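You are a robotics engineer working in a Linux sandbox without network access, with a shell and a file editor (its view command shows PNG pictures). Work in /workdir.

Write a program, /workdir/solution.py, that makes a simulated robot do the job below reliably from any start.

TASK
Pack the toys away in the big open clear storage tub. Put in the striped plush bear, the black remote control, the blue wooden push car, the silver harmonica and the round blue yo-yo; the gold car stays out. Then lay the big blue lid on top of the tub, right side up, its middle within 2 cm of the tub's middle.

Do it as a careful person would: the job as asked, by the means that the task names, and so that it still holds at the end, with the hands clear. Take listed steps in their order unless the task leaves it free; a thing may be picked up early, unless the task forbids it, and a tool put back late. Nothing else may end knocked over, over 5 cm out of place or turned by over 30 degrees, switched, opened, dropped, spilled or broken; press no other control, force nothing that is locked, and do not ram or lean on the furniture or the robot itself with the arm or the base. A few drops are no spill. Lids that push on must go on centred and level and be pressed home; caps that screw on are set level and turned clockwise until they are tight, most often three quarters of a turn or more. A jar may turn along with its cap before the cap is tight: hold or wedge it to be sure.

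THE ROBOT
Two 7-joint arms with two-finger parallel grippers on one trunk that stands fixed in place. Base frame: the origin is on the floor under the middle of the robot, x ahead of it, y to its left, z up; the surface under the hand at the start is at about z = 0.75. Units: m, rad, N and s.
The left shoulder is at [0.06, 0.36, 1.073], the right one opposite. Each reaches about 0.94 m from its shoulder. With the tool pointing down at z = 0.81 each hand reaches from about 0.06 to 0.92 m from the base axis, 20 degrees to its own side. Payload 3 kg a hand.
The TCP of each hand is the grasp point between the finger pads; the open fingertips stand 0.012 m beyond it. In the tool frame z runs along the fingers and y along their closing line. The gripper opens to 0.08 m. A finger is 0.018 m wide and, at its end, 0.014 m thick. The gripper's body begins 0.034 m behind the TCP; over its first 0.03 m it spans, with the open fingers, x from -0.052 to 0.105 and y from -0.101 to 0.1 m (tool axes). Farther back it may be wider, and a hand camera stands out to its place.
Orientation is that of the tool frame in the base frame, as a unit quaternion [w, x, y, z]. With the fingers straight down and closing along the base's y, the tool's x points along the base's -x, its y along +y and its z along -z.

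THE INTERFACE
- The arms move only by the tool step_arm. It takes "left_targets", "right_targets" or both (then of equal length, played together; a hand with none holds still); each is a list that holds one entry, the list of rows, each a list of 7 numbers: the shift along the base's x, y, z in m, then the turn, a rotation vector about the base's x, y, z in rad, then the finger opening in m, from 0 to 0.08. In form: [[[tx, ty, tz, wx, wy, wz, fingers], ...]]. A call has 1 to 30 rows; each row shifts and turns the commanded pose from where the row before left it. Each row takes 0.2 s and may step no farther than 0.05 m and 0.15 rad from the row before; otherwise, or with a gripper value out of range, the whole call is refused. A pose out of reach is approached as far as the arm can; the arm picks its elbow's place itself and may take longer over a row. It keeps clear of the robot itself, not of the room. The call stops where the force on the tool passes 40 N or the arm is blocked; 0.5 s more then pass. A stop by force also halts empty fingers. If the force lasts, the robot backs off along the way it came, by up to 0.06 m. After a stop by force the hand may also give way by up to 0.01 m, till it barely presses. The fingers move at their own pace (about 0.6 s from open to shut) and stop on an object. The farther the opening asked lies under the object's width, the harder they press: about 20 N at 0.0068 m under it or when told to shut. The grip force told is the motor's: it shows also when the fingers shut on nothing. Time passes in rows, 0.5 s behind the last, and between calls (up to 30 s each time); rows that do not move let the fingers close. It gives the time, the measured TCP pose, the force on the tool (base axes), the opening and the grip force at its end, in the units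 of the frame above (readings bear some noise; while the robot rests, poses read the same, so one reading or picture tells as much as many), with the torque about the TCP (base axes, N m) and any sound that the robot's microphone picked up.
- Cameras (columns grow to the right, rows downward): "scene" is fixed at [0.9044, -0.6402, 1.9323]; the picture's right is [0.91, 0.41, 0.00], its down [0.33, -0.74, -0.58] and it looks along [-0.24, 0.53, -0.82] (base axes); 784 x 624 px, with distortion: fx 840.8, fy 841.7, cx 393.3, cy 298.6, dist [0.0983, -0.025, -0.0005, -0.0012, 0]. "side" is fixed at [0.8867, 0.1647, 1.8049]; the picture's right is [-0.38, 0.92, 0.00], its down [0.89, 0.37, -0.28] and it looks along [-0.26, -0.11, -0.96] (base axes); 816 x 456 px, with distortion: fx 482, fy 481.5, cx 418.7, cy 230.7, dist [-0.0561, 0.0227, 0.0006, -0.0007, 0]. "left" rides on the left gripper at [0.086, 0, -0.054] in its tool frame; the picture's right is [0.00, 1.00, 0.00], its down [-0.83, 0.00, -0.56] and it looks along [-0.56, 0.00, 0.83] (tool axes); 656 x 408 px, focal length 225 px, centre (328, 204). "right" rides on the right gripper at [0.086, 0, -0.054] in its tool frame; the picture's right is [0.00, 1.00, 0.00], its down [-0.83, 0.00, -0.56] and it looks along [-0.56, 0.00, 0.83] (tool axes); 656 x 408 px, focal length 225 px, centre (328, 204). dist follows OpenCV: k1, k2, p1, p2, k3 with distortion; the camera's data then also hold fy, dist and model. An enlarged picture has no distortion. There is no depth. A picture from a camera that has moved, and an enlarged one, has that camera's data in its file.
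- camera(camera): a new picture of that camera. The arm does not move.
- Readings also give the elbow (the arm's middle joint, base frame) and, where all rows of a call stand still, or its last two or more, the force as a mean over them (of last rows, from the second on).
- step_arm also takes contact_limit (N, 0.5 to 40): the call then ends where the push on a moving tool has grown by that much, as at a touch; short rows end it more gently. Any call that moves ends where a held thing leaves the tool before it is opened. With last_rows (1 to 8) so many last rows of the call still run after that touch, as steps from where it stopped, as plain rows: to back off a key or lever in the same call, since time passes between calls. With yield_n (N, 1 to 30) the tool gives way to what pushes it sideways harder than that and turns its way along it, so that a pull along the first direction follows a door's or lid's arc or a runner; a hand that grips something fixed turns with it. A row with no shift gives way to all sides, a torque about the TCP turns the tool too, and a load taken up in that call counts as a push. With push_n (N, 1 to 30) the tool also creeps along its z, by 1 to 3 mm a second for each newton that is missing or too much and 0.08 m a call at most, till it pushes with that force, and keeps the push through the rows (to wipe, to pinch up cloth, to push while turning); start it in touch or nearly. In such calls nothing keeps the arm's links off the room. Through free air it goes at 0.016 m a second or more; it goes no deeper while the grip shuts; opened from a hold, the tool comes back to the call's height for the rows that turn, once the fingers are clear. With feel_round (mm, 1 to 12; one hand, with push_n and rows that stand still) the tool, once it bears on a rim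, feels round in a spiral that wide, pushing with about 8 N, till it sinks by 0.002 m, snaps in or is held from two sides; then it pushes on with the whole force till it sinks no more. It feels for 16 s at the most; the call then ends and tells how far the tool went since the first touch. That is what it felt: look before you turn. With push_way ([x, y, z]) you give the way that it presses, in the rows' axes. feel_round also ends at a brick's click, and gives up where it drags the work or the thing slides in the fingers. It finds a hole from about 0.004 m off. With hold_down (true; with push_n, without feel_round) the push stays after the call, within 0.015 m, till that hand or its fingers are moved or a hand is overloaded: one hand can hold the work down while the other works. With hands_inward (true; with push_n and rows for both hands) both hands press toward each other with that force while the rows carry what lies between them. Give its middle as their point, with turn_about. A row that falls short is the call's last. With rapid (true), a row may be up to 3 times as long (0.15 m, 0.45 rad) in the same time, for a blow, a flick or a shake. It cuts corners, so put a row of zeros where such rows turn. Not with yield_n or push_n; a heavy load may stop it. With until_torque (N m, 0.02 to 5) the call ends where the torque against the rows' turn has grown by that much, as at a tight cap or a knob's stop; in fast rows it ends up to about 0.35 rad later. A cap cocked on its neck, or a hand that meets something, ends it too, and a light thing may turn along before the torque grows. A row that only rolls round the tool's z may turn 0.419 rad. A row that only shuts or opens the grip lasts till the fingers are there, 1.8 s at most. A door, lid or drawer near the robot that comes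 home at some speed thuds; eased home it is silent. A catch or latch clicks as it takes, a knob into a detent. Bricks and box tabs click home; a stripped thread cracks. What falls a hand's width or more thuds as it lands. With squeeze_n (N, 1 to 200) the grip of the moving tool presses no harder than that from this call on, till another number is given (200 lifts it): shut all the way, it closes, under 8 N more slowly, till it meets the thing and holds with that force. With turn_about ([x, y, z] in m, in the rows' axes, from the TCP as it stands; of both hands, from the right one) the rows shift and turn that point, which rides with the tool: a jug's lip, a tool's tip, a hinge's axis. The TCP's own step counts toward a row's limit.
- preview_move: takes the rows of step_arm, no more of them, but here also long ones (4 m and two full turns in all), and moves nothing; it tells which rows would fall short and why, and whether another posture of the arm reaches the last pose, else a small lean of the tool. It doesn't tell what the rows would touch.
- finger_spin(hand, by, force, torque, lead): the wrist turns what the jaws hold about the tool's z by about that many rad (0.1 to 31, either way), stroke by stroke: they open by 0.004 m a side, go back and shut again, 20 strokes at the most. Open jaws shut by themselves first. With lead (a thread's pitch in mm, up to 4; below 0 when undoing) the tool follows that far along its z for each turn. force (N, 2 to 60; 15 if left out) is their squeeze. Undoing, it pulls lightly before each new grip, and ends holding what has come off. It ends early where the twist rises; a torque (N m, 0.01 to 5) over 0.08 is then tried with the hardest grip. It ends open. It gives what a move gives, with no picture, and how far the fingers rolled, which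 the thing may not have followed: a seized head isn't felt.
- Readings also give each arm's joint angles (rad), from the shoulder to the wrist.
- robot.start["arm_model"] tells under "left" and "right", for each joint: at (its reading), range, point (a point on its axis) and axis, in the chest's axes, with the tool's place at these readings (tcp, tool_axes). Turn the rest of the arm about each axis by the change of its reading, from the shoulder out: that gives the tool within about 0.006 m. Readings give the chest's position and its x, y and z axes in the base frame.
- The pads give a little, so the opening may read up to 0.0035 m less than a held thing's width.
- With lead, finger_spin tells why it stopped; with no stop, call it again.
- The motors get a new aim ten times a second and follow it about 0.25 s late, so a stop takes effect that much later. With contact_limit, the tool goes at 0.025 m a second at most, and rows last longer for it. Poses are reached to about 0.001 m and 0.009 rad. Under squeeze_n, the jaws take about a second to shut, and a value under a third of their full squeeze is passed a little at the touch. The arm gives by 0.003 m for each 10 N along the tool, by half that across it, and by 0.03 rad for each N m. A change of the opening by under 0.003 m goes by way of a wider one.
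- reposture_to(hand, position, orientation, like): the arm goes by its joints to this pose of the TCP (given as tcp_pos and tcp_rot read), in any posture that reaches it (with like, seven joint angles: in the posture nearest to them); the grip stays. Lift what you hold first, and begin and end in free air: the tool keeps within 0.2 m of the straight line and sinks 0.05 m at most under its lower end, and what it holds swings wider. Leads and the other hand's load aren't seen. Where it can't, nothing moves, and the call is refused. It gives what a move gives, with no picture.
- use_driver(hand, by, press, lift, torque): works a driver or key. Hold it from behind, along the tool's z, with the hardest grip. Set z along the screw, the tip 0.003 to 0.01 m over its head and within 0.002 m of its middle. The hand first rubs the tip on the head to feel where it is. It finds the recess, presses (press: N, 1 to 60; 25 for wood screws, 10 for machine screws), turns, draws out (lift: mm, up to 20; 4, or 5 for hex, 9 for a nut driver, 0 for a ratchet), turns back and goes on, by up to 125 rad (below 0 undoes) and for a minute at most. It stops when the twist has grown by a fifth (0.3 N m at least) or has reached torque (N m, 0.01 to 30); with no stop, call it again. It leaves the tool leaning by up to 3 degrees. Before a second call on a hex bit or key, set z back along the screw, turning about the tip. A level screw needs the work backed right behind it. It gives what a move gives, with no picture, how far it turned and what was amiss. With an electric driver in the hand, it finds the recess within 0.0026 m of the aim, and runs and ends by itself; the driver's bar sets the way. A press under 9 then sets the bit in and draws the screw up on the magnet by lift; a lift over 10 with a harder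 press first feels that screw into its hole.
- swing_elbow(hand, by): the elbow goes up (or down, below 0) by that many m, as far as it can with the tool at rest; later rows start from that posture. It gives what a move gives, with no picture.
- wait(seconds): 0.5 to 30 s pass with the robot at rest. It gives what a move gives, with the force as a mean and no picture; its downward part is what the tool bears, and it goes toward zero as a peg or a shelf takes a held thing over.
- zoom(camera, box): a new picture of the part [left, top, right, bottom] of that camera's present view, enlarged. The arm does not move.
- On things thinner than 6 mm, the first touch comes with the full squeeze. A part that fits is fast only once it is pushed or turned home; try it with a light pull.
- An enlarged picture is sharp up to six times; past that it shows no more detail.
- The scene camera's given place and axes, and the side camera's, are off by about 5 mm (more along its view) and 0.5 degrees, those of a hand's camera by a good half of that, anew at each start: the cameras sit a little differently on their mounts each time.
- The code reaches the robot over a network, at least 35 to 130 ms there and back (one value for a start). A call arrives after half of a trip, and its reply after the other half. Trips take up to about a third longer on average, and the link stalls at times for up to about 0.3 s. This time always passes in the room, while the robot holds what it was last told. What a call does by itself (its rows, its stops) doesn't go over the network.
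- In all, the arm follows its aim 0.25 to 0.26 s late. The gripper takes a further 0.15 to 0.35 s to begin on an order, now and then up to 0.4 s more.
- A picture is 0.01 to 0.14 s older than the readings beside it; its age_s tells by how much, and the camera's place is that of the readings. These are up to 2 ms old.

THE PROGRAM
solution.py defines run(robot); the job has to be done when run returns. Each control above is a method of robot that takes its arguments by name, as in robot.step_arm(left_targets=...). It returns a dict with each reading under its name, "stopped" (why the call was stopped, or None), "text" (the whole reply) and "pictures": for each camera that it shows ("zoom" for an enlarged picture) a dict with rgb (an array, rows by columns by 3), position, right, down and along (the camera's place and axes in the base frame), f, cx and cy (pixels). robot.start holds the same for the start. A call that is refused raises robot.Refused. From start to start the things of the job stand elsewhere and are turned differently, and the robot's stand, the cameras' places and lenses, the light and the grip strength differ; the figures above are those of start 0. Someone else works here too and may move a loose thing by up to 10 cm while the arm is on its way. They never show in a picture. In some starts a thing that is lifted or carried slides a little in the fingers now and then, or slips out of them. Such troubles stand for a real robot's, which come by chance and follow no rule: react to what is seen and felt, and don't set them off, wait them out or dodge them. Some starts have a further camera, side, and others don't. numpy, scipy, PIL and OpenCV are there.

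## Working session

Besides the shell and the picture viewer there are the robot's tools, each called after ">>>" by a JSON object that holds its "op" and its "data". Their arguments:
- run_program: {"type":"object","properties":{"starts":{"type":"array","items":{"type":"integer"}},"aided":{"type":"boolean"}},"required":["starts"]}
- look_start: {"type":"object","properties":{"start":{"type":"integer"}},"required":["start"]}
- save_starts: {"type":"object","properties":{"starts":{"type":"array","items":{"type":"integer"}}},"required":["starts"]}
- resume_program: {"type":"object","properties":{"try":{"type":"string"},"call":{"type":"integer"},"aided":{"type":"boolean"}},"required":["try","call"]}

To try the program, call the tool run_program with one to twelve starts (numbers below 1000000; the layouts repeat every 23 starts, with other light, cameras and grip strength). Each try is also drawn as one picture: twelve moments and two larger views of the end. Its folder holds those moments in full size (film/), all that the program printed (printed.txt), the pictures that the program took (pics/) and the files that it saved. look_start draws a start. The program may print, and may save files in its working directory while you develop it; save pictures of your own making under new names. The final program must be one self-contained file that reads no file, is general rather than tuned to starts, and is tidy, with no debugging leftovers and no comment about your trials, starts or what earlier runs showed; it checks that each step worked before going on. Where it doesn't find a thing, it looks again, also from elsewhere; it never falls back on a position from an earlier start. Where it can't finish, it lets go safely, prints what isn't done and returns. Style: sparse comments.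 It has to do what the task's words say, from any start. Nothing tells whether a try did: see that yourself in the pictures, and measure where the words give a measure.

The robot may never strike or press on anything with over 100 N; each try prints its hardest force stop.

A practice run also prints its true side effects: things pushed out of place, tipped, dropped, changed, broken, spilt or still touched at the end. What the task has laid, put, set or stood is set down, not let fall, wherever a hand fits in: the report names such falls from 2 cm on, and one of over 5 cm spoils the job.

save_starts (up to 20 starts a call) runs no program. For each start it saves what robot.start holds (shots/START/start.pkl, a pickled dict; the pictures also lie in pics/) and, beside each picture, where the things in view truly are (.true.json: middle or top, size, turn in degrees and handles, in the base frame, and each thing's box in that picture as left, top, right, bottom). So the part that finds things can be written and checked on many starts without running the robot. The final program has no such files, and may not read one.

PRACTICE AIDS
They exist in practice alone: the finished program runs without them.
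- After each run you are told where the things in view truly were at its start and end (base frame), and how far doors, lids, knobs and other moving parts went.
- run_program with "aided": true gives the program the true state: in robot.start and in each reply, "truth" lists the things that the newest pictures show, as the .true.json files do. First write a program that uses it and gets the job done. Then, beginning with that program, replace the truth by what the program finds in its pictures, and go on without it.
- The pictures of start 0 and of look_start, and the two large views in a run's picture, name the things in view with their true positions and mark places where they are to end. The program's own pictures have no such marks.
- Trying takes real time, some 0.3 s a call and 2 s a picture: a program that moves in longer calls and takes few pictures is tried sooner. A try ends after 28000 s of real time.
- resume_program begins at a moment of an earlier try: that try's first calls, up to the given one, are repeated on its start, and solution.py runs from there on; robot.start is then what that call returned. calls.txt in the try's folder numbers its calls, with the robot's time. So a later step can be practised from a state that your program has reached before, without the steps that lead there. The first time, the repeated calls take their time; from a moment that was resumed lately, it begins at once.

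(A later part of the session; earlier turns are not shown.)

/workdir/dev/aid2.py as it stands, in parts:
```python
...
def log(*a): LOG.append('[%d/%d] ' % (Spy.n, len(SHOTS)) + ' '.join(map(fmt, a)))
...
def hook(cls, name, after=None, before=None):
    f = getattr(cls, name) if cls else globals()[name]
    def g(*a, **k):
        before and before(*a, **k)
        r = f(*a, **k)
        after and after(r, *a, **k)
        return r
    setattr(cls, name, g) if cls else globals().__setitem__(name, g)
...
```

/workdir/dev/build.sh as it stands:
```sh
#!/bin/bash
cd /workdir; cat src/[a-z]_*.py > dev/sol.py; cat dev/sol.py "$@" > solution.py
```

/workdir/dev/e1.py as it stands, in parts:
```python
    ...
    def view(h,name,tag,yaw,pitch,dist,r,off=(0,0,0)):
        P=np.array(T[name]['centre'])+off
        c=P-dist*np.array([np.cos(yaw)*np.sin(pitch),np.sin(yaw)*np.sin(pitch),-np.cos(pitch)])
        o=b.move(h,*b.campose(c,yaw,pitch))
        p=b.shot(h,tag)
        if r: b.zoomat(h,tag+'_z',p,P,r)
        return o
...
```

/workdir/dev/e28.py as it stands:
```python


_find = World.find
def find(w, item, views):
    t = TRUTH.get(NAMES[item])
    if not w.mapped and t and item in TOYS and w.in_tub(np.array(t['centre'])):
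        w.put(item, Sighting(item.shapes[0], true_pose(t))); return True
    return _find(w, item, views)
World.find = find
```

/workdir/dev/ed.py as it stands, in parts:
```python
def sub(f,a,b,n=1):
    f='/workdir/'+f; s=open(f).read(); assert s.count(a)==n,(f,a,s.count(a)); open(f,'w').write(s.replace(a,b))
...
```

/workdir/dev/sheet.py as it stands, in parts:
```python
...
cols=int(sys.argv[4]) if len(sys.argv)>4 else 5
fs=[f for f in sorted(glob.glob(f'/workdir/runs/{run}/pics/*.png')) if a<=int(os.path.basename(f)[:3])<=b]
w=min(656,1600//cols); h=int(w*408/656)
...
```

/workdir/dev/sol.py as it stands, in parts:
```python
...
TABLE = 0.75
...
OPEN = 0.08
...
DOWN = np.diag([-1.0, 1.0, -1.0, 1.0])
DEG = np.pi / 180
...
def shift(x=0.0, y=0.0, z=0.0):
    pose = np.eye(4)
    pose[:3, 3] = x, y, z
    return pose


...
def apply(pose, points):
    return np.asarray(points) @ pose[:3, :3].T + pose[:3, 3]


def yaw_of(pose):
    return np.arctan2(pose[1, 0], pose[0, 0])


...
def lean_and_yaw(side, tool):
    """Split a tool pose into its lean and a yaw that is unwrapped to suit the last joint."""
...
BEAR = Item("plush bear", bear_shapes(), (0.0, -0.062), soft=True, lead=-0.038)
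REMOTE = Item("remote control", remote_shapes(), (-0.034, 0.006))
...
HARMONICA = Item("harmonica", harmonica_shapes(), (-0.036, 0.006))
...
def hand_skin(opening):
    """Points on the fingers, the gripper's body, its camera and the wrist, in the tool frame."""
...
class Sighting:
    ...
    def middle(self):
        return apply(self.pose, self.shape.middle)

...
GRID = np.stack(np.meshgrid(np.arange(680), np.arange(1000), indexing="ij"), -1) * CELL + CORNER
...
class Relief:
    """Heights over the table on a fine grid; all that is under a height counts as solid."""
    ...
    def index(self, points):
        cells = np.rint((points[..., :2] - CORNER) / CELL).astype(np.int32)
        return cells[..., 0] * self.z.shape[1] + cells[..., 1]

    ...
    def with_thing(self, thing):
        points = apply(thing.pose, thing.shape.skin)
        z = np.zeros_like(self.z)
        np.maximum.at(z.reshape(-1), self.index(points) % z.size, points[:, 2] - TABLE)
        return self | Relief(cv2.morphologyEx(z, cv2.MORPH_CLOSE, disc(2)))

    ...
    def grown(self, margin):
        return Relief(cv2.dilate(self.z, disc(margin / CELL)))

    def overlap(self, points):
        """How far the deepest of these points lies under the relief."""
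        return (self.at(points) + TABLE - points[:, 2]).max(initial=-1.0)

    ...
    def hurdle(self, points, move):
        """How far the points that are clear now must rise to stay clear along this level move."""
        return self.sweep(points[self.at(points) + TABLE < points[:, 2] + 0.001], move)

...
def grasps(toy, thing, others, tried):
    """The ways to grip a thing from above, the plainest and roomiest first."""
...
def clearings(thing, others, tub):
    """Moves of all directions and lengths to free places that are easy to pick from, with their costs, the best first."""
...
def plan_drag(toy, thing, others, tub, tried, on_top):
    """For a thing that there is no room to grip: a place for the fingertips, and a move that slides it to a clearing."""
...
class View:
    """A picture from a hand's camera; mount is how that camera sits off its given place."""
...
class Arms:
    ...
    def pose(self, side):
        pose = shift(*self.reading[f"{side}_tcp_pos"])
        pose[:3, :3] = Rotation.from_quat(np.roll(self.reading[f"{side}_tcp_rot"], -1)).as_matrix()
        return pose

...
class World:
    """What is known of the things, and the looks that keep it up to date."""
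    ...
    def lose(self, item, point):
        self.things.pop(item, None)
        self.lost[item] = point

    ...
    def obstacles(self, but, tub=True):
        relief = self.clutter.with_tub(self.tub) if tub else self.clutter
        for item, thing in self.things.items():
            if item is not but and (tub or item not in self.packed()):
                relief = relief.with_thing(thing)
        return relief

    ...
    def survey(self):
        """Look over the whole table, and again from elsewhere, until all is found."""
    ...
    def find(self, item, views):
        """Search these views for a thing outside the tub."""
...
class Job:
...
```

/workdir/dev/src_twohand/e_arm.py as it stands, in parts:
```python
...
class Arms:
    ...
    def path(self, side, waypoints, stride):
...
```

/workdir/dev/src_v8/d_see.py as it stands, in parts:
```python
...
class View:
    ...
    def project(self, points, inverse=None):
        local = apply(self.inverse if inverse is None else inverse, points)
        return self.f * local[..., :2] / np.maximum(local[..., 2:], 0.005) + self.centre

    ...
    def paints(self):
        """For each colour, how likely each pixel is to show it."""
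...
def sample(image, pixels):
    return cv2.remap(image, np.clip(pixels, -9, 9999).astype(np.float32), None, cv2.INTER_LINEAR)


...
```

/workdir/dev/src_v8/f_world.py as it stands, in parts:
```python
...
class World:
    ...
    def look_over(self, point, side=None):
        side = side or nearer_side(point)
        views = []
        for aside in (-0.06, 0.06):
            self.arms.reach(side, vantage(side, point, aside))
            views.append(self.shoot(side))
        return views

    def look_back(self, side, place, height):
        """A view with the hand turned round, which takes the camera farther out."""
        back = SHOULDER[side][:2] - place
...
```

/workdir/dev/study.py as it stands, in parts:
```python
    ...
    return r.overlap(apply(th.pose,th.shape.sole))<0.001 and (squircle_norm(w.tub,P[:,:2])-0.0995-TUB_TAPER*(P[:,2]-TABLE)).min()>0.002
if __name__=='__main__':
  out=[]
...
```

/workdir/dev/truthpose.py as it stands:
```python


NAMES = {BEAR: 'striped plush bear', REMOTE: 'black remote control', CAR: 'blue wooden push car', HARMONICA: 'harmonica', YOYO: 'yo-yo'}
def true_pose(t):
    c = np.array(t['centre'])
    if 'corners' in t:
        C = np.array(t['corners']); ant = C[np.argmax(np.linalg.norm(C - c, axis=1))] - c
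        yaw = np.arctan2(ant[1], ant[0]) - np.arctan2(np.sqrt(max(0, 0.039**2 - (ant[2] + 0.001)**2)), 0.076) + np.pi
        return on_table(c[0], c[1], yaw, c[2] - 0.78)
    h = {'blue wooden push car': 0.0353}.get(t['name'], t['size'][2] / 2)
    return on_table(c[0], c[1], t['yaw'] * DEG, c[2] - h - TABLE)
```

View /tmp/sheet.png

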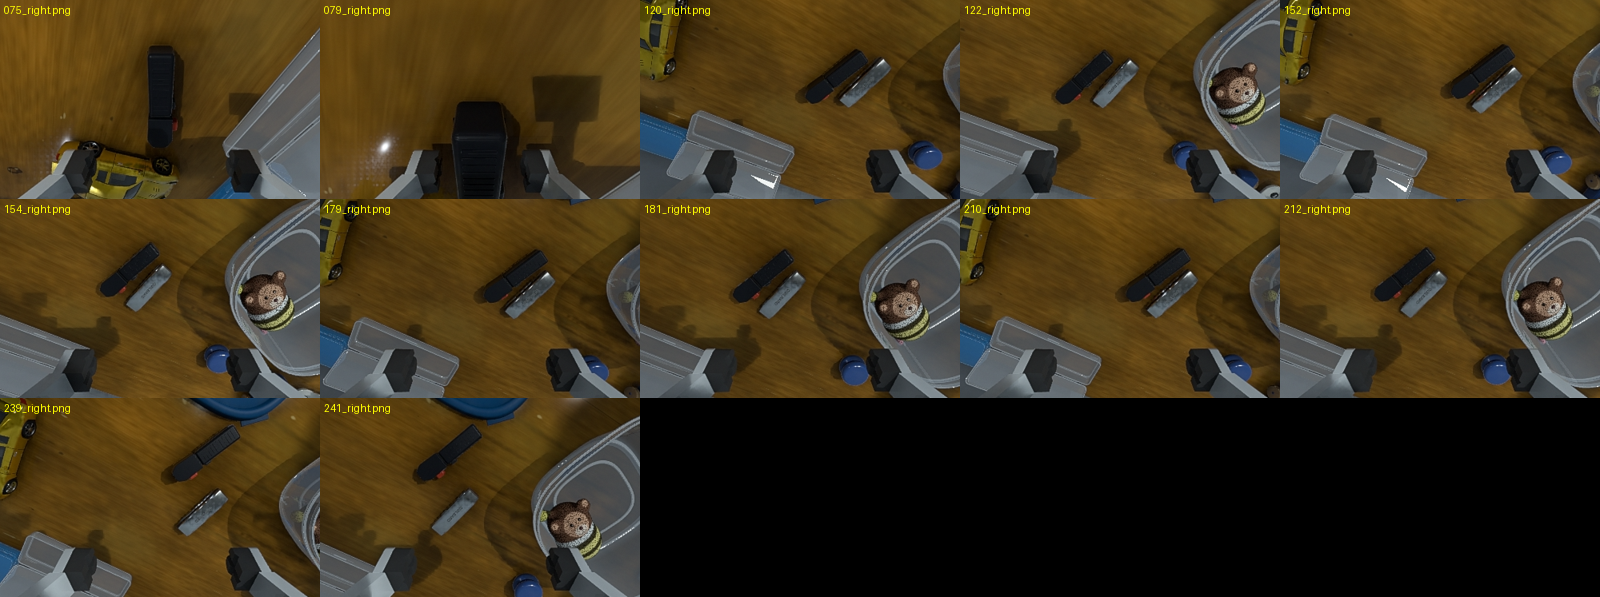

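```bash
cd /workdir && cat > dev/e29.py <<'E'


_undone = Job.undone
Job.undone = lambda j: [i for i in _undone(j) if i is REMOTE]
def fol(r, a, routes, stride, **o):
    if 'push_n' in o or 'contact_limit' in o:
        s = next(iter(routes)); log('   follow', o, a.pose(s)[:3, 3], 'goal', routes[s][-1][:3, 3], a.reading[s + '_contact_force'], str(a.reading['stopped'])[:60])
hook(Arms, 'follow', fol)
E
dev/build.sh dev/truthpose.py dev/aid2.py dev/e28.py dev/e29.py; sed -n 78,200p runs/082_start414/calls.txt | awk '{printf "%s@%d%s ", $1, $2, ($4=="step_arm"?"":substr($4,1,3))}'
```

```text
78@179cam 79@187 80@190 81@190cam 82@191 83@195 84@196wai 85@198wai 86@198 87@202 88@204 89@206rep 90@213 91@214 92@214 93@216rep 94@220 95@221cam 96@223 97@223cam 98@229 99@230 100@232rep 101@236 102@236cam 103@238 104@238cam 105@246 106@248 107@248cam 108@251 109@253rep 110@256 111@261 112@262 113@269 114@270 115@274 116@276 117@277 118@280 119@286 120@288 121@292 122@292cam 123@295 124@295cam 125@301 126@302 127@304rep 128@308 129@308cam 130@310 131@310cam 132@318 133@321 134@321cam 135@322 136@327 137@328wai 138@329wai 139@330 140@333 141@336 142@338rep 143@345 144@346 145@350 146@350cam 147@353 148@353cam 149@359 150@360 151@362rep 152@366 153@366cam 154@368 155@368cam 156@377 157@378 158@379cam 159@382 160@384rep 161@391 162@393 163@393cam 164@395 165@399 166@400wai 167@401wai 168@402 169@405 170@408 171@409rep 172@414 173@419 174@419cam 175@421 176@421cam 177@428 178@429 179@431rep 180@435 181@435cam 182@437 183@437cam 184@445 185@447 186@447cam 187@450 188@453rep 189@456 190@460 191@461 192@468 193@470 194@475 195@477 196@478 197@481 198@487 199@492 200@492cam 
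```

>>> {"op": "resume_program", "data": {"try": "082_start414", "call": 72, "aided": true}}

```text
start 414: the program ran to its end; ended at 415 s after 103 calls; force stops 0; side effects: none; picture: runs/083_start414/film.png
truly, at the start (base frame, m): striped plush bear middle [0.68, -0.143, 0.78]; clear storage tub middle [0.562, 0.225, 0.804], turned 159.0 degrees; blue wooden push car middle [0.812, 0.374, 0.785], turned -168.0 degrees; black remote control middle [0.772, -0.191, 0.765], turned 111.0 degrees; yo-yo middle [0.771, 0.215, 0.768], turned -81.0 degrees; harmonica middle [0.697, 0.013, 0.76], turned -14.0 degrees; blue tub lid middle [0.42, -0.098, 0.757], turned -90.0 degrees; battery middle [0.61, 0.435, 0.761], turned 3.0 degrees; battery middle [0.61, 0.47, 0.761], turned 0.0 degrees; white battery tray middle [0.61, 0.47, 0.757], turned -90.0 degrees; battery middle [0.61, 0.505, 0.761], turned -3.0 degrees
truly, at the end (base frame, m): striped plush bear middle [0.62, 0.204, 0.785]; clear storage tub middle [0.56, 0.226, 0.804], turned 159.0 degrees; blue wooden push car middle [0.812, 0.374, 0.785], turned -168.0 degrees; black remote control middle [0.566, 0.258, 0.769], turned -111.0 degrees; yo-yo middle [0.771, 0.215, 0.768], turned -81.0 degrees; harmonica middle [0.696, 0.012, 0.76], turned -14.0 degrees; blue tub lid middle [0.42, -0.098, 0.757], turned -90.0 degrees; sponge middle [0.6, 0.645, 0.766]; battery middle [0.61, 0.505, 0.761], turned -3.0 degrees; battery middle [0.61, 0.47, 0.761], turned 0.0 degrees; plastic cup middle [0.725, 0.67, 0.8], turned -90.0 degrees; white battery tray middle [0.61, 0.47, 0.757], turned -90.0 degrees; battery middle [0.61, 0.435, 0.761], turned 3.0 degrees; surface spray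 bottle trigger middle [0.894, 0.67, 0.93], turned to -0.0 degrees (shut 0.0, open 20.0); kitchen scale tare button middle [0.779, 0.47, 0.769], slid to -0.0 (shut 0.0, open 0.002); orange forward key middle [0.563, 0.294, 0.77], slid to -0.0 (shut 0.0, open 0.002)
truly, parts that move: rear axle turns from 0 (shut) to 360 (open) degrees: -0 at the start, -0 to -0 on the way, -0 at the end; left car door turns from 0 (shut) to 60 (open) degrees: 0 at the start, 0 to 0 on the way, 0 at the end; right car door turns from 0 (shut) to 60 (open) degrees: 0 at the start, 0 to 0 on the way, 0 at the end; black reverse key slides from 0 (shut) to 2 (open) mm: -0 at the start, -0 to -0 on the way, -0 at the end; front push car wheels turns from 0 (shut) to 360 (open) degrees: 0 at the start, 0 to 0 on the way, 0 at the end; orange forward key slides from 0 (shut) to 2 (open) mm: -0 at the start, -0 to -0 on the way, -0 at the end; left front wheel turns from 0 (shut) to 360 (open) degrees: 0 at the start, 0 to 0 on the way, 0 at the end; kitchen scale tare button slides from 0 (shut) to 2 (open) mm: -0 at the start, -0 to -0 on the way, -0 at the end
```

```bash
cd /workdir && cp dev/v8.py solution.py; grep -v reposture runs/083_start414/log.txt | cut -c1-230
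```

```text
[26/12] survey tub e[-1  0] y0 lid e[-1  0  0] y0 t0/0 s0.96 bear e[0 0 0] y0 t0/None s0.00 car e[-1  0  0] y0 t0/0 s0.82 yo-y e[0 0 0] y-0 t0/0 s0.87 cont e[-2  1  0] y-2 t0/0 s0.64 harm e[-1  1  0] y-0 t0/0 s0.80
[31/14] inspect tub e[-1  0] y0 bear e[ 0 -2 -1] y-1 t3/None s0.58
[31/14] TAKE remote control left cost 7.932 grip (0.024 0.000 0.000) lean [ 7. -3.]
[34/15]   recheck cont e[-1  0  0] y1 t0/0 s0.79 drift 0.003
[36/15]    follow {'contact_limit': 3.5} [ 0.687 -0.031  0.779] goal [ 0.687 -0.031  0.772] [0.2, -0.1, 1.4] stopped in row 18 (left hand): the force on the tool changed
[36/15]   feel left 0.007
[36/15] HALT the fingers do not get round the remote control
[50/17] find cont e[0 1 0] y-0 t0/0 s0.76
[57/19] inspect tub e[-1  0] y0 bear e[ 0 -2 -1] y-1 t4/None s0.57
[60/20] TEST key True val 0.619 shape 0 tilt 0 key err [ 0.001 -0.     0.   ]
[60/20] DRAG True remote control left cost 4.000 x 0.000 at [ 0.71  -0.039  0.791] lean [ 0. -0.] [-0.01  -0.041  0.   ]
[67/20]    follow {'contact_limit': 2} [ 0.709 -0.04   0.791] goal [ 0.71  -0.039  0.776] [-0.8, -0.2, -0.1] stopped in row 5 (left hand): the force on the tool changed 
[67/20]   feel left 0.015
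[68/20]    follow {'push_n': 4, 'push_way': [0, 0, -1]} [ 0.701 -0.08   0.791] goal [ 0.7   -0.081  0.791] [1.7, 1.2, 3.7] None
[77/22] find cont e[ 0  0 -1] y0 t0/0 s0.78
[84/24] inspect tub e[-1  0] y0 bear e[ 0 -2 -2] y-1 t4/None s0.58
[84/24] TAKE remote control left cost 0.000 grip (0.024 0.000 0.000) lean [ 0. -0.]
[86/25]   recheck cont e[-1  0 -1] y0 t0/0 s0.86 drift 0.001
[88/25]    follow {'contact_limit': 3.5} [ 0.678 -0.072  0.772] goal [ 0.678 -0.072  0.772] [-1.1, 0.1, -0.1] None
[89/26]   recheck cont e[-2  1 -1] y0 t0/0 s0.69 drift 0.002
[90/26]   width 0.025
[90/26]   stow fall 0.007 cost 0.010 rest 0.003
[92/27]   track True tub e[-1  0] y0
[95/27]    follow {'contact_limit': 2.5} [0.558 0.236 0.78 ] goal [0.557 0.236 0.781] [1.0, -0.1, -0.8] None
[97/27]    t 400 black remote control moved [ 0.     0.001 -0.005] tilt 0
[102/29] inspect tub e[-1  0] y0 bear e[ 0 -2 -1] y-1 t5/None s0.57 cont e[ 0 -1  0] y0 t0/0 s0.53
[103/29] cpu 21.841
```

```bash
cd /workdir/dev && cat t_when.py | head -30; cat > t_replay.py <<'E'
import sys, glob, json, os
import numpy as np, cv2
import sol
from sol import *
np.set_printoptions(precision=3, suppress=True, linewidth=200)
def load(run, n):
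    f = glob.glob(f'/workdir/runs/{run}/pics/{n:03d}_*.png')[0]; d = json.load(open(f[:-4] + '.json'))
    d = {k: np.array(v) if isinstance(v, list) else v for k, v in d.items()}; d['rgb'] = cv2.imread(f)[..., ::-1].copy()
    return os.path.basename(f)[4:-4], d
class A:
    def travel(s, *a): pass
    def reach(s, *a): pass
def start(run):
    w = World(None, A()); w.queue = [int(os.path.basename(f)[:3]) for f in sorted(glob.glob(f'/workdir/runs/{run}/pics/*.png')) if not os.path.basename(f).startswith('000')]
    def shoot(side):
        s, p = load(run, w.queue.pop(0)); return View(s, p, .08, w.mounts[s])
    w.shoot = shoot; w.survey(); return w
def refind(w, toy, pics):
    w.lose(toy, np.zeros(3)); w.queue = list(pics); w.find(toy, [w.shoot(0) for _ in pics]); t = w.things[toy]
    print(pics, 'shape', toy.shapes.index(t.shape), t.pose[:3, 3], 'yaw %.0f score %.2f' % (yaw_of(t.pose) / DEG, t.score)); return t
if __name__ == '__main__':
    w = start('082_start414'); w.things.pop(BEAR); print('harm', w.things[HARMONICA].pose[:3, 3])
    for pics in ((93, 95), (120, 122), (152, 154), (179, 181), (210, 212), (239, 241)):
        t = refind(w, REMOTE, pics); o = w.obstacles(REMOTE); G = grasps(REMOTE, t, o, [])
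        print('  grips', [('%.1f' % g.cost, g.side, g.grip.x, g.opening, (lean_and_yaw(g.side, g.tool)[0][:2] / DEG).round()) for g in G[:2]])
        for top in (True, False):
            d = plan_drag(REMOTE, t, o, w.tub, [], top); print('  drag', top, d and ('%.1f' % d[0].cost, d[0].grip.x, d[1]))
E
python3 t_replay.py
```

```text
from study import *
import os
r=sys.argv[1]; P=pics(r)
names=sorted(n for n in os.listdir(f'/workdir/runs/{r}/pics') if n.endswith('png') and ('left' in n or 'right' in n) and not n.startswith('000'))
w=World(None,None); w.look_over=lambda p,side:[v for v in P[8:12] if v.side==side]
print(w.calibrate(P[:8],.85)); T=w.tub; last=None
for n,v in zip(names,P):
    v.remount(w.mounts[v.side])
for i,(n,v) in enumerate(zip(names,P)):
    if gap(v.pose,T)<.13 and v.pose[2,3]>1.03 and i+1<len(P) and gap(P[i+1].pose,T)<.13 and P[i+1].side==v.side:
        f=fit_tub(P[i:i+2],T)
        if f[2]<.7: f=search_tub(P[i:i+2]) or f
        print(n,f[0][:2,3],'%.2f'%f[2]); T=f[0] if f[2]>.7 else T
print(' '.join(n[:5] for n in names))
harm [0.697 0.013 0.75 ]
(93, 95) shape 0 [ 0.709 -0.039  0.75 ] yaw 156 score 0.79
  grips [('7.9', 'left', 0.024, 0.048, array([ 7., -3.])), ('7.9', 'right', 0.024, 0.048, array([ 7., -3.]))]
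  drag True ('4.0', 0.0, array([ 0.081, -0.041,  0.   ]))
  drag False ('4.0', np.float64(-0.08099999999999999), array([-0.029,  0.009,  0.   ]))
(120, 122) shape 0 [ 0.71 -0.04  0.75] yaw 157 score 0.76
  grips [('7.9', 'left', 0.024, 0.048, array([ 7., -3.])), ('7.9', 'right', 0.024, 0.048, array([ 7., -3.]))]
  drag True ('4.0', 0.0, array([-0.03,  0.01,  0.  ]))
  drag False ('4.0', np.float64(-0.08099999999999999), array([-0.03,  0.01,  0.  ]))
(152, 154) shape 0 [ 0.679 -0.03   0.75 ] yaw 158 score 0.76
  grips [('7.9', 'left', 0.024, 0.048, array([ 7., -3.])), ('7.9', 'right', 0.024, 0.048, array([ 7., -3.]))]
  drag True ('4.0', 0.0, array([-0.069, -0.01 ,  0.   ]))
  drag False ('4.0', np.float64(-0.08099999999999999), array([-0.029,  0.01 ,  0.   ]))
(179, 181) shape 0 [ 0.681 -0.03   0.75 ] yaw 157 score 0.80
  grips [('8.3', 'left', 0.024, 0.048, array([ 7., -3.])), ('8.3', 'right', 0.024, 0.048, array([ 7., -3.]))]
  drag True ('4.0', 0.0, array([-0.071, -0.01 ,  0.   ]))
  drag False ('4.0', np.float64(0.08099999999999999), array([ 0.099, -0.03 ,  0.   ]))
(210, 212) shape 0 [ 0.68 -0.03  0.75] yaw 157 score 0.79
  grips [('8.3', 'left', 0.024, 0.048, array([ 7., -3.])), ('8.3', 'right', 0.024, 0.048, array([ 7., -3.]))]
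  drag True ('4.0', 0.0, array([-0.07, -0.01,  0.  ]))
  drag False ('4.0', np.float64(0.08099999999999999), array([ 0.1 , -0.03,  0.  ]))
(239, 241) shape 0 [ 0.611 -0.041  0.75 ] yaw 158 score 0.76
  grips [('0.0', 'left', 0.024, 0.048, array([ 0., -0.])), ('0.0', 'right', 0.024, 0.048, array([ 0., -0.]))]
  drag True ('4.0', 0.0, array([0.029, 0.021, 0.   ]))
  drag False None
```

```bash
cd /workdir/dev && cat > /tmp/t1.py <<'E'
import sys; sys.path.insert(0,'/workdir/dev')
from t_replay import *
import pickle
w = start('082_start414'); w.things.pop(BEAR)
t = refind(w, REMOTE, (120,122)); o = w.obstacles(REMOTE)
tight, roomy = o.grown(0.003), o.grown(0.012)
sole, grip = apply(t.pose, t.shape.sole), t.shape.grips[0]
picker = apply(t.pose @ shift(grip.x, grip.y, grip.z) @ DOWN, hand_skin(OPEN))
for m,c in clearings(t,o,w.tub)[:22]: print(m[:2],'%.2f'%c,'pick %.3f'%roomy.overlap(picker+m),'hur %.3f %.3f'%(roomy.hurdle(sole,m),tight.hurdle(sole,m)))
z=o.with_thing(t).z[200:520,300:700]; cv2.imwrite('/tmp/m.png',cv2.resize(np.clip(z*3000,0,255).astype(np.uint8),None,fx=1.5,fy=1.5))
E
python3 /tmp/t1.py
```

```text
(120, 122) shape 0 [ 0.71 -0.04  0.75] yaw 157 score 0.76
[0.05 0.1 ] 0.45 pick 0.011 hur 0.021 0.020
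[0.06 0.1 ] 0.47 pick 0.011 hur 0.021 0.020
[-0.05 -0.12] 0.52 pick 0.027 hur 0.042 0.042
[-0.02 -0.13] 0.53 pick 0.026 hur 0.042 0.041
[-0.07 -0.12] 0.56 pick 0.016 hur 0.042 0.042
[ 0.   -0.14] 0.56 pick 0.021 hur 0.041 0.041
[ 0.   -0.15] 0.60 pick -0.002 hur 0.041 0.041
[-0.01 -0.15] 0.60 pick -0.010 hur 0.042 0.041
[-0.06 -0.14] 0.61 pick -0.002 hur 0.042 0.042
[ 0.06 -0.14] 0.61 pick -0.010 hur 0.041 0.041
[0.07 0.14] 0.63 pick -0.010 hur 0.021 0.020
[0.08 0.13] 0.74 pick -0.010 hur 0.021 0.020
[-0.08 -0.13] 0.90 pick -0.010 hur 0.042 0.042
[0.04 0.08] 0.99 pick 0.011 hur 0.021 0.020
[ 0.01 -0.  ] 1.04 pick 0.026 hur 0.000 0.000
[-0.27 -0.05] 1.10 pick -0.010 hur 0.041 0.036
[ 0.04 -0.01] 1.14 pick 0.032 hur 0.000 0.000
[-0.28 -0.08] 1.16 pick -0.010 hur 0.042 0.037
[ 0.03 -0.01] 1.17 pick 0.032 hur 0.000 0.000
[ 0. -0.] 1.18 pick 0.027 hur 0.000 0.000
[ 0.07 -0.02] 1.22 pick 0.021 hur 0.000 0.000
[0.03 0.12] 1.22 pick 0.011 hur 0.021 0.021
```

View /tmp/m.png

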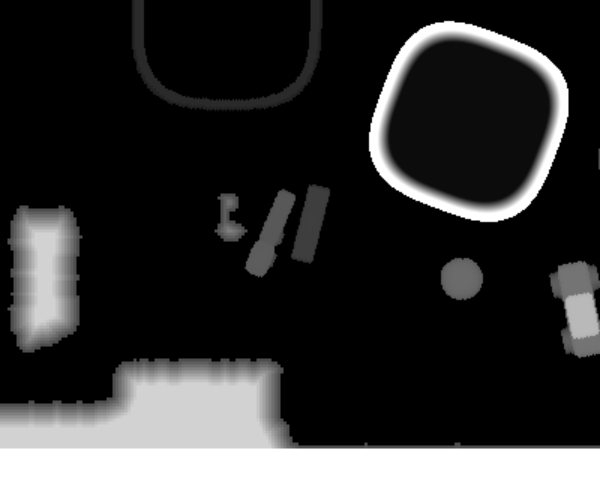

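```bash
cd /workdir && grep -n "^def \|^class \|^[A-Z_]* *=" src/d_see.py | cut -c1-150; sed -n '/^def map_clutter/,/^def [a-z_]*(.*never/p' src/d_see.py | head -50; sed -n '/^class View/,/^def /p' src/d_see.py
```

```text
5:LENS = np.array([0.086, 0.0, -0.054])
6:LENS_TILT = 34.2 * DEG
9:SHADES = (("wood", 6, (0.32, -1.15, -0.3), (0.045, 0.2, 0.45)),
24:PAINTS = {"wood": {"wood": 1, "sheen": 1},
38:def looking_from(x, y, height, heading, slant):
44:def blur(image, sigma):
48:def fill_hull(canvas, pixels, value):
53:class View:
113:def sample(image, pixels):
118:class Surround:
140:STEP = 0.004
141:PLAN = np.stack(np.meshgrid(np.arange(0.14, 1.1, STEP), np.arange(-0.8, 0.8, STEP), indexing="ij"), -1)
142:TUB_RINGS = np.array([squircle(half, z, 72) for half, z in ((0.1202, 0.1075), (0.0951, 0.0013), (0.0636, 0.0023))])
145:def from_above(view, height):
150:def steepness(view):
155:def stamp(outlines, yaw, reach, filled):
168:def spread(image, kernel):
172:def peaks(votes, yaws, count, apart):
182:def guess_tub(views):
199:def ring_marks(view, clear, tub, reach):
220:def fit_tub(views, tub, hiders=(), mounts=None):
249:def search_tub(views, hiders=(), mounts=None):
257:def back_to_front(shape, eye):
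270:class Patch:
325:def climb(score, free, steps):
343:STEPS = (0.006, 0.003, 0.0015, 0.0007)
344:FLAT = (0.1, 0.1, 0, 0, 0, 0.1)
345:LOOSE = (0.03, 0.03, 0.02, 0.012, 0.012, 0.03)
348:class Matcher:
391:def guess_thing(views, shape, surround, allowed, rest):
415:def find_thing(views, item, surround, allowed, rests):
436:def lid_outline(view, clear):
447:def fit_lid(views, lid, hiders):
466:def fit_held_lid(view, tool, held):
475:def novelty(view, earlier, move):
485:def map_clutter(views, things=None):
def map_clutter(views, things=None):
    """The wall and what lies before the table; given the known things, also all else that covers it."""
    seen = bare = np.zeros(PLAN.shape[:2], bool)
    votes = np.zeros((2, *seen.shape))
    for view in views:
        mask = Surround(things or ()).mask(view)
        for vote, height in zip(votes, (0.025, 0)):
            pixels = from_above(view, height)
            clear, wood = cv2.erode(sample(mask, pixels), disc(2)) > 0.99, sample(view.paints["wood"], pixels)
            vote += clear * (0.6 - wood) * steepness(view) ** 2
        seen, bare = seen | clear, bare | clear & (wood > 0.88)
    # Glossy flanks mirror the wood, so the steeper views can outvote a slanting one.
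    bare &= votes.min(0) <= 0
    z = np.zeros(seen.shape)
    if things:
        _, labels, sizes, _ = cv2.connectedComponentsWithStats((seen & ~bare).astype(np.uint8), connectivity=4)
        covered = (labels > 0) & (sizes[labels, cv2.CC_STAT_AREA] > 40)
        covered = cv2.dilate(cv2.morphologyEx(covered.astype(np.uint8), cv2.MORPH_CLOSE, disc(3)), disc(1))
        # The broader a thing is, the higher it is taken to be.
        z = covered * np.minimum(0.07, 0.02 + 1.5 * STEP * cv2.distanceTransform(covered, cv2.DIST_L2, 3))
    table = PLAN[(cv2.morphologyEx(bare.astype(np.uint8), cv2.MORPH_OPEN, disc(3)) > 0) & (np.abs(PLAN[..., 1]) < 0.5), 0]
    z[PLAN[..., 0] < table.min(initial=0.3)] = 0.002
    z[PLAN[..., 0] > table.max(initial=0.9)] = 0.4
    to_plan = np.c_[np.eye(2) * CELL, (CORNER - PLAN[0, 0])[::-1]] / STEP
    flags = cv2.INTER_NEAREST | cv2.WARP_INVERSE_MAP
    return Relief(cv2.warpAffine(z.astype(np.float32), to_plan, GRID.shape[1::-1], flags=flags, borderMode=cv2.BORDER_REPLICATE))
class View:
    """A picture from a hand's camera; mount is how that camera sits off its given place."""

    def __init__(self, side, picture, opening, mount):
        self.side, self.rgb, self.opening, self.f = side, picture["rgb"], opening, picture["f"]
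        self.centre = np.array([picture["cx"], picture["cy"]]) - 0.5
        self.given = shift(*picture["position"])
        self.given[:3, :3] = np.column_stack([picture[axis] for axis in ("right", "down", "along")])
        self.remount(mount)

    def remount(self, mount):
        self.pose = self.given @ mount
        self.inverse, self.grounds = np.linalg.inv(self.pose), {}
        tool = self.given @ np.linalg.inv(shift(*LENS) @ turn(y=-LENS_TILT) @ turn(z=np.pi / 2))
        self.clear = np.ones(self.rgb.shape[:2], np.float32)
        self.clear[368:] = 0
        for s in (-1, 1):
            slices = [box_skin((0, s * (self.opening + inner + outer) / 2, z), (0.011, (outer - inner) / 2 + 0.001, 0), 1)
                      for z, inner, outer in FINGER + ((-0.04, 0.008, 0.028),)]
            for pair in zip(slices, slices[1:]):
                fill_hull(self.clear, self.project(apply(tool, np.vstack(pair))), 0)

    def depth(self, points):
        return np.maximum(points @ self.inverse[2, :3] + self.inverse[2, 3], 0.005)

    def project(self, points, inverse=None):
        local = apply(self.inverse if inverse is None else inverse, points)
        return self.f * local[..., :2] / np.maximum(local[..., 2:], 0.005) + self.centre

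    def ground(self, height):
        """Where each pixel's ray comes down to this height over the table."""
        if height not in self.grounds:
            columns, rows = np.meshgrid(*((np.arange(n) - c) / self.f for n, c in zip(self.clear.shape[::-1], self.centre)))
            rays = np.dstack([columns, rows, np.ones_like(rows)]) @ self.pose[:3, :3].T
            reach = (self.pose[2, 3] - TABLE - height) / np.maximum(-rays[..., 2:], 0.05)
            self.grounds[height] = (self.pose[:2, 3] + reach * rays[..., :2]).astype(np.float32)
        return self.grounds[height]

    @cached_property
    def paleness(self):
        return np.log(blur(self.rgb.min(2), 0.6) + 25)

    @cached_property
    def paints(self):
        """For each colour, how likely each pixel is to show it."""
        red, green, blue = cv2.split(np.log(blur(self.rgb, 0.8) + 4))
        table = (blue - green < -0.7) & (np.abs(red - green - 0.37) < 0.25)
        warmth, light = 0.0, 4.3
        if table.mean() > 0.03:
            warmth, light = float(np.median((red - green)[table])) - 0.32, float(np.percentile(green[table], 85))
        features = red - green - warmth, blue - green + 0.7 * warmth, green - (light + 4.3) / 2
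        odds = {"other": 1.0}
        for name, weight, means, spreads in SHADES:
            off = sum(np.square((feature - mean) / spread) for feature, mean, spread in zip(features, means, spreads))
            odds[name] = odds.get(name, 0) + weight / float(np.prod(spreads)) / np.square(np.square(np.square(1 + off / 13)))
        total = sum(odds.values())
        return {colour: sum(share * odds[name] for name, share in shades.items()) / total
                for colour, shades in PAINTS.items()}


def sample(image, pixels):
```

```bash
cd /workdir/dev && sed -n 113,116p ../src/d_see.py; cat > t_prune.py <<'E'
from t_replay import *
runs = sorted(os.path.basename(d) for p in ('075', '082') for d in glob.glob(f'/workdir/runs/{p}_start*'))
for run in runs[int(sys.argv[1])::2]:
    w = start(run); n, labels = cv2.connectedComponents((w.clutter.z > .01).astype(np.uint8))
    views = [View(*load(run, k), .08, w.mounts[load(run, k)[0]]) for k in w.queue]
    views = [v for v in views if v.pose[2, 3] > TABLE + .28]
    out = []
    for k in range(1, n):
        P = GRID[labels == k]
        if len(P) > 6000: continue
        c = P.mean(0); near = min(w.things, key=lambda i: np.linalg.norm(w.things[i].middle[:2] - c)); d = np.linalg.norm(w.things[near].middle[:2] - c)
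        sh = [min(np.mean(sample(v.paints['wood'], v.project(np.c_[P, np.full(len(P), TABLE + h)])[None]) > .6) for h in (0, .025)) for v in views]
        if abs(c[1]) < .45 or max(sh) > .8: out.append('%s n%d %s best %.2f x%d' % (c.round(2), len(P), near.name[-4:] if d < .1 else '', max(sh), sum(s > .98 for s in sh)))
    print(run[-3:], ' | '.join(o for o in out if not ('best 0.' in o and float(o.split('best ')[1][:4]) < .6)), flush=True)
E
(python3 t_prune.py 0 > /tmp/p0 & python3 t_prune.py 1 > /tmp/p1; wait); sort /tmp/p0 /tmp/p1 | tr -s ' '
```

```text
def sample(image, pixels):
    return cv2.remap(image, np.clip(pixels, -9, 9999).astype(np.float32), None, cv2.INTER_LINEAR)


392 [0.33 0.2 ] n320 best 1.00 x10
393 
394 [0.34 0.21] n288 best 1.00 x4
395 [0.33 0.2 ] n324 best 1.00 x4 | [0.81 0.17] n292 car best 1.00 x11
396 [0.33 0.2 ] n280 best 1.00 x4
397 
398 [0.33 0.21] n300 best 1.00 x4
399 [0.33 0.21] n308 best 0.67 x0 | [0.44 0.38] n660 best 1.00 x4
400 [0.25 0.29] n284 best 0.99 x4 | [0.71 0.01] n296 bear best 1.00 x23
401 [0.33 0.21] n264 best 1.00 x4
402 
403 [ 0.33 -0.18] n260 best 0.83 x0 | [0.34 0.21] n260 best 1.00 x4
404 [0.34 0.21] n264 best 1.00 x4
405 [0.32 0.21] n268 best 1.00 x4
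406 
407 [0.33 0.2 ] n292 best 1.00 x5
408 
409 [0.33 0.2 ] n352 best 1.00 x4 | [ 0.66 -0.21] n360 bear best 1.00 x7
410 
411 
412 [0.25 0.29] n284 best 0.82 x0 | [0.33 0.2 ] n272 best 1.00 x4
413 [ 0.36 -0.68] n1192 best 0.92 x0
414 [0.34 0.21] n292 best 1.00 x7 | [ 0.69 -0.1 ] n392 bear best 1.00 x18
415 [0.34 0.2 ] n304 best 1.00 x4
```

```bash
cd /workdir/dev && cat >> ../src/d_see.py <<'E'


def weed_clutter(clutter, view):
    """The clutter without those patches where this view shows nothing but bare table."""
    labels = cv2.connectedComponents((clutter.z > 0.01).astype(np.uint8))[1]
    wood = np.min([sample(view.paints["wood"], view.project(np.insert(GRID, 2, TABLE + height, axis=2)))
                   for height in (0, 0.025)], 0)
    covered = np.bincount(labels.ravel(), wood.ravel() < 0.6) / np.bincount(labels.ravel())
    return Relief(clutter.z * ((labels == 0) | (covered[labels] > 0.02)))
E
python3 - <<'E'
from ed import *
sub('src/f_world.py','''            views.append(self.shoot(side))
        return views
''','''            views.append(self.shoot(side))
            if self.mapped:
                self.clutter = weed_clutter(self.clutter, views[-1])
        return views
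''')
E
./build.sh; cat > t_weed.py <<'E'
from t_replay import *
import time
runs = sorted(os.path.basename(d) for p in ('073','074','075', '082') for d in glob.glob(f'/workdir/runs/{p}_start*') if not os.path.exists(d+'/log.txt'))
for run in runs[int(sys.argv[1])::2]:
    try: w = start(run)
    except Exception as e: print(run, 'skip', type(e)); continue
    c0 = c = w.clutter; T = []
    for k in w.queue:
        s, p = load(run, k); v = View(s, p, .08, w.mounts[s])
        if v.pose[2, 3] > TABLE + .28: v.paints; t = time.process_time(); c = weed_clutter(c, v); T.append(time.process_time() - t)
    n, labels = cv2.connectedComponents((c0.z != c.z).astype(np.uint8))
    print(run[-3:], '%.2fs' % np.mean(T), *['%s%d' % (GRID[labels == k].mean(0).round(2), (labels == k).sum()) for k in range(1, n)], flush=True)
E
(python3 t_weed.py 0 > /tmp/p0 & python3 t_weed.py 1 > /tmp/p1; wait); sort /tmp/p0 /tmp/p1 | tr -s ' ' | tr '\n' ';'
cat > /tmp/t2.py <<'E'
import sys; sys.path.insert(0,'/workdir/dev')
from t_replay import *
w = start('082_start414'); w.things.pop(BEAR); w.queue=[93,95]; w.look_over(np.array([.7,0,.77]))
t = refind(w, REMOTE, (120,122)); print(plan_drag(REMOTE, t, w.obstacles(REMOTE), w.tub, [], True)[1])
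E
python3 /tmp/t2.py
```

```text
392 0.06s [0.33 0.2 ]320;393 0.06s;394 0.06s [0.34 0.21]288;395 0.06s [0.33 0.2 ]324 [0.81 0.17]292;396 0.06s [0.33 0.2 ]280;397 0.06s;398 0.06s [0.33 0.21]300;399 0.06s [0.44 0.38]660;400 0.06s [0.25 0.29]284 [0.71 0.01]296;401 0.06s [0.33 0.21]264;402 0.06s;403 0.06s [0.34 0.21]260;404 0.06s [0.34 0.21]264;405 0.06s [0.32 0.21]268;406 0.06s;407 0.06s [0.33 0.2 ]292;408 0.07s;409 0.06s [0.33 0.2 ]352 [ 0.66 -0.21]360;410 0.06s;411 0.06s;412 0.06s [0.33 0.2 ]272;413 0.06s;414 0.07s [0.34 0.21]292 [ 0.69 -0.1 ]392;415 0.06s [0.34 0.2 ]304;(120, 122) shape 0 [ 0.71 -0.04  0.75] yaw 157 score 0.76
[-0.01 -0.04  0.  ]
```

```bash
cd /workdir && dev/build.sh && cp solution.py dev/v9.py && rm -rf dev/src_v9 && cp -r src dev/src_v9 && md5sum solution.py
```

```text
0a6a88c2a22d0e1de8b463dac16ce94f  solution.py
```

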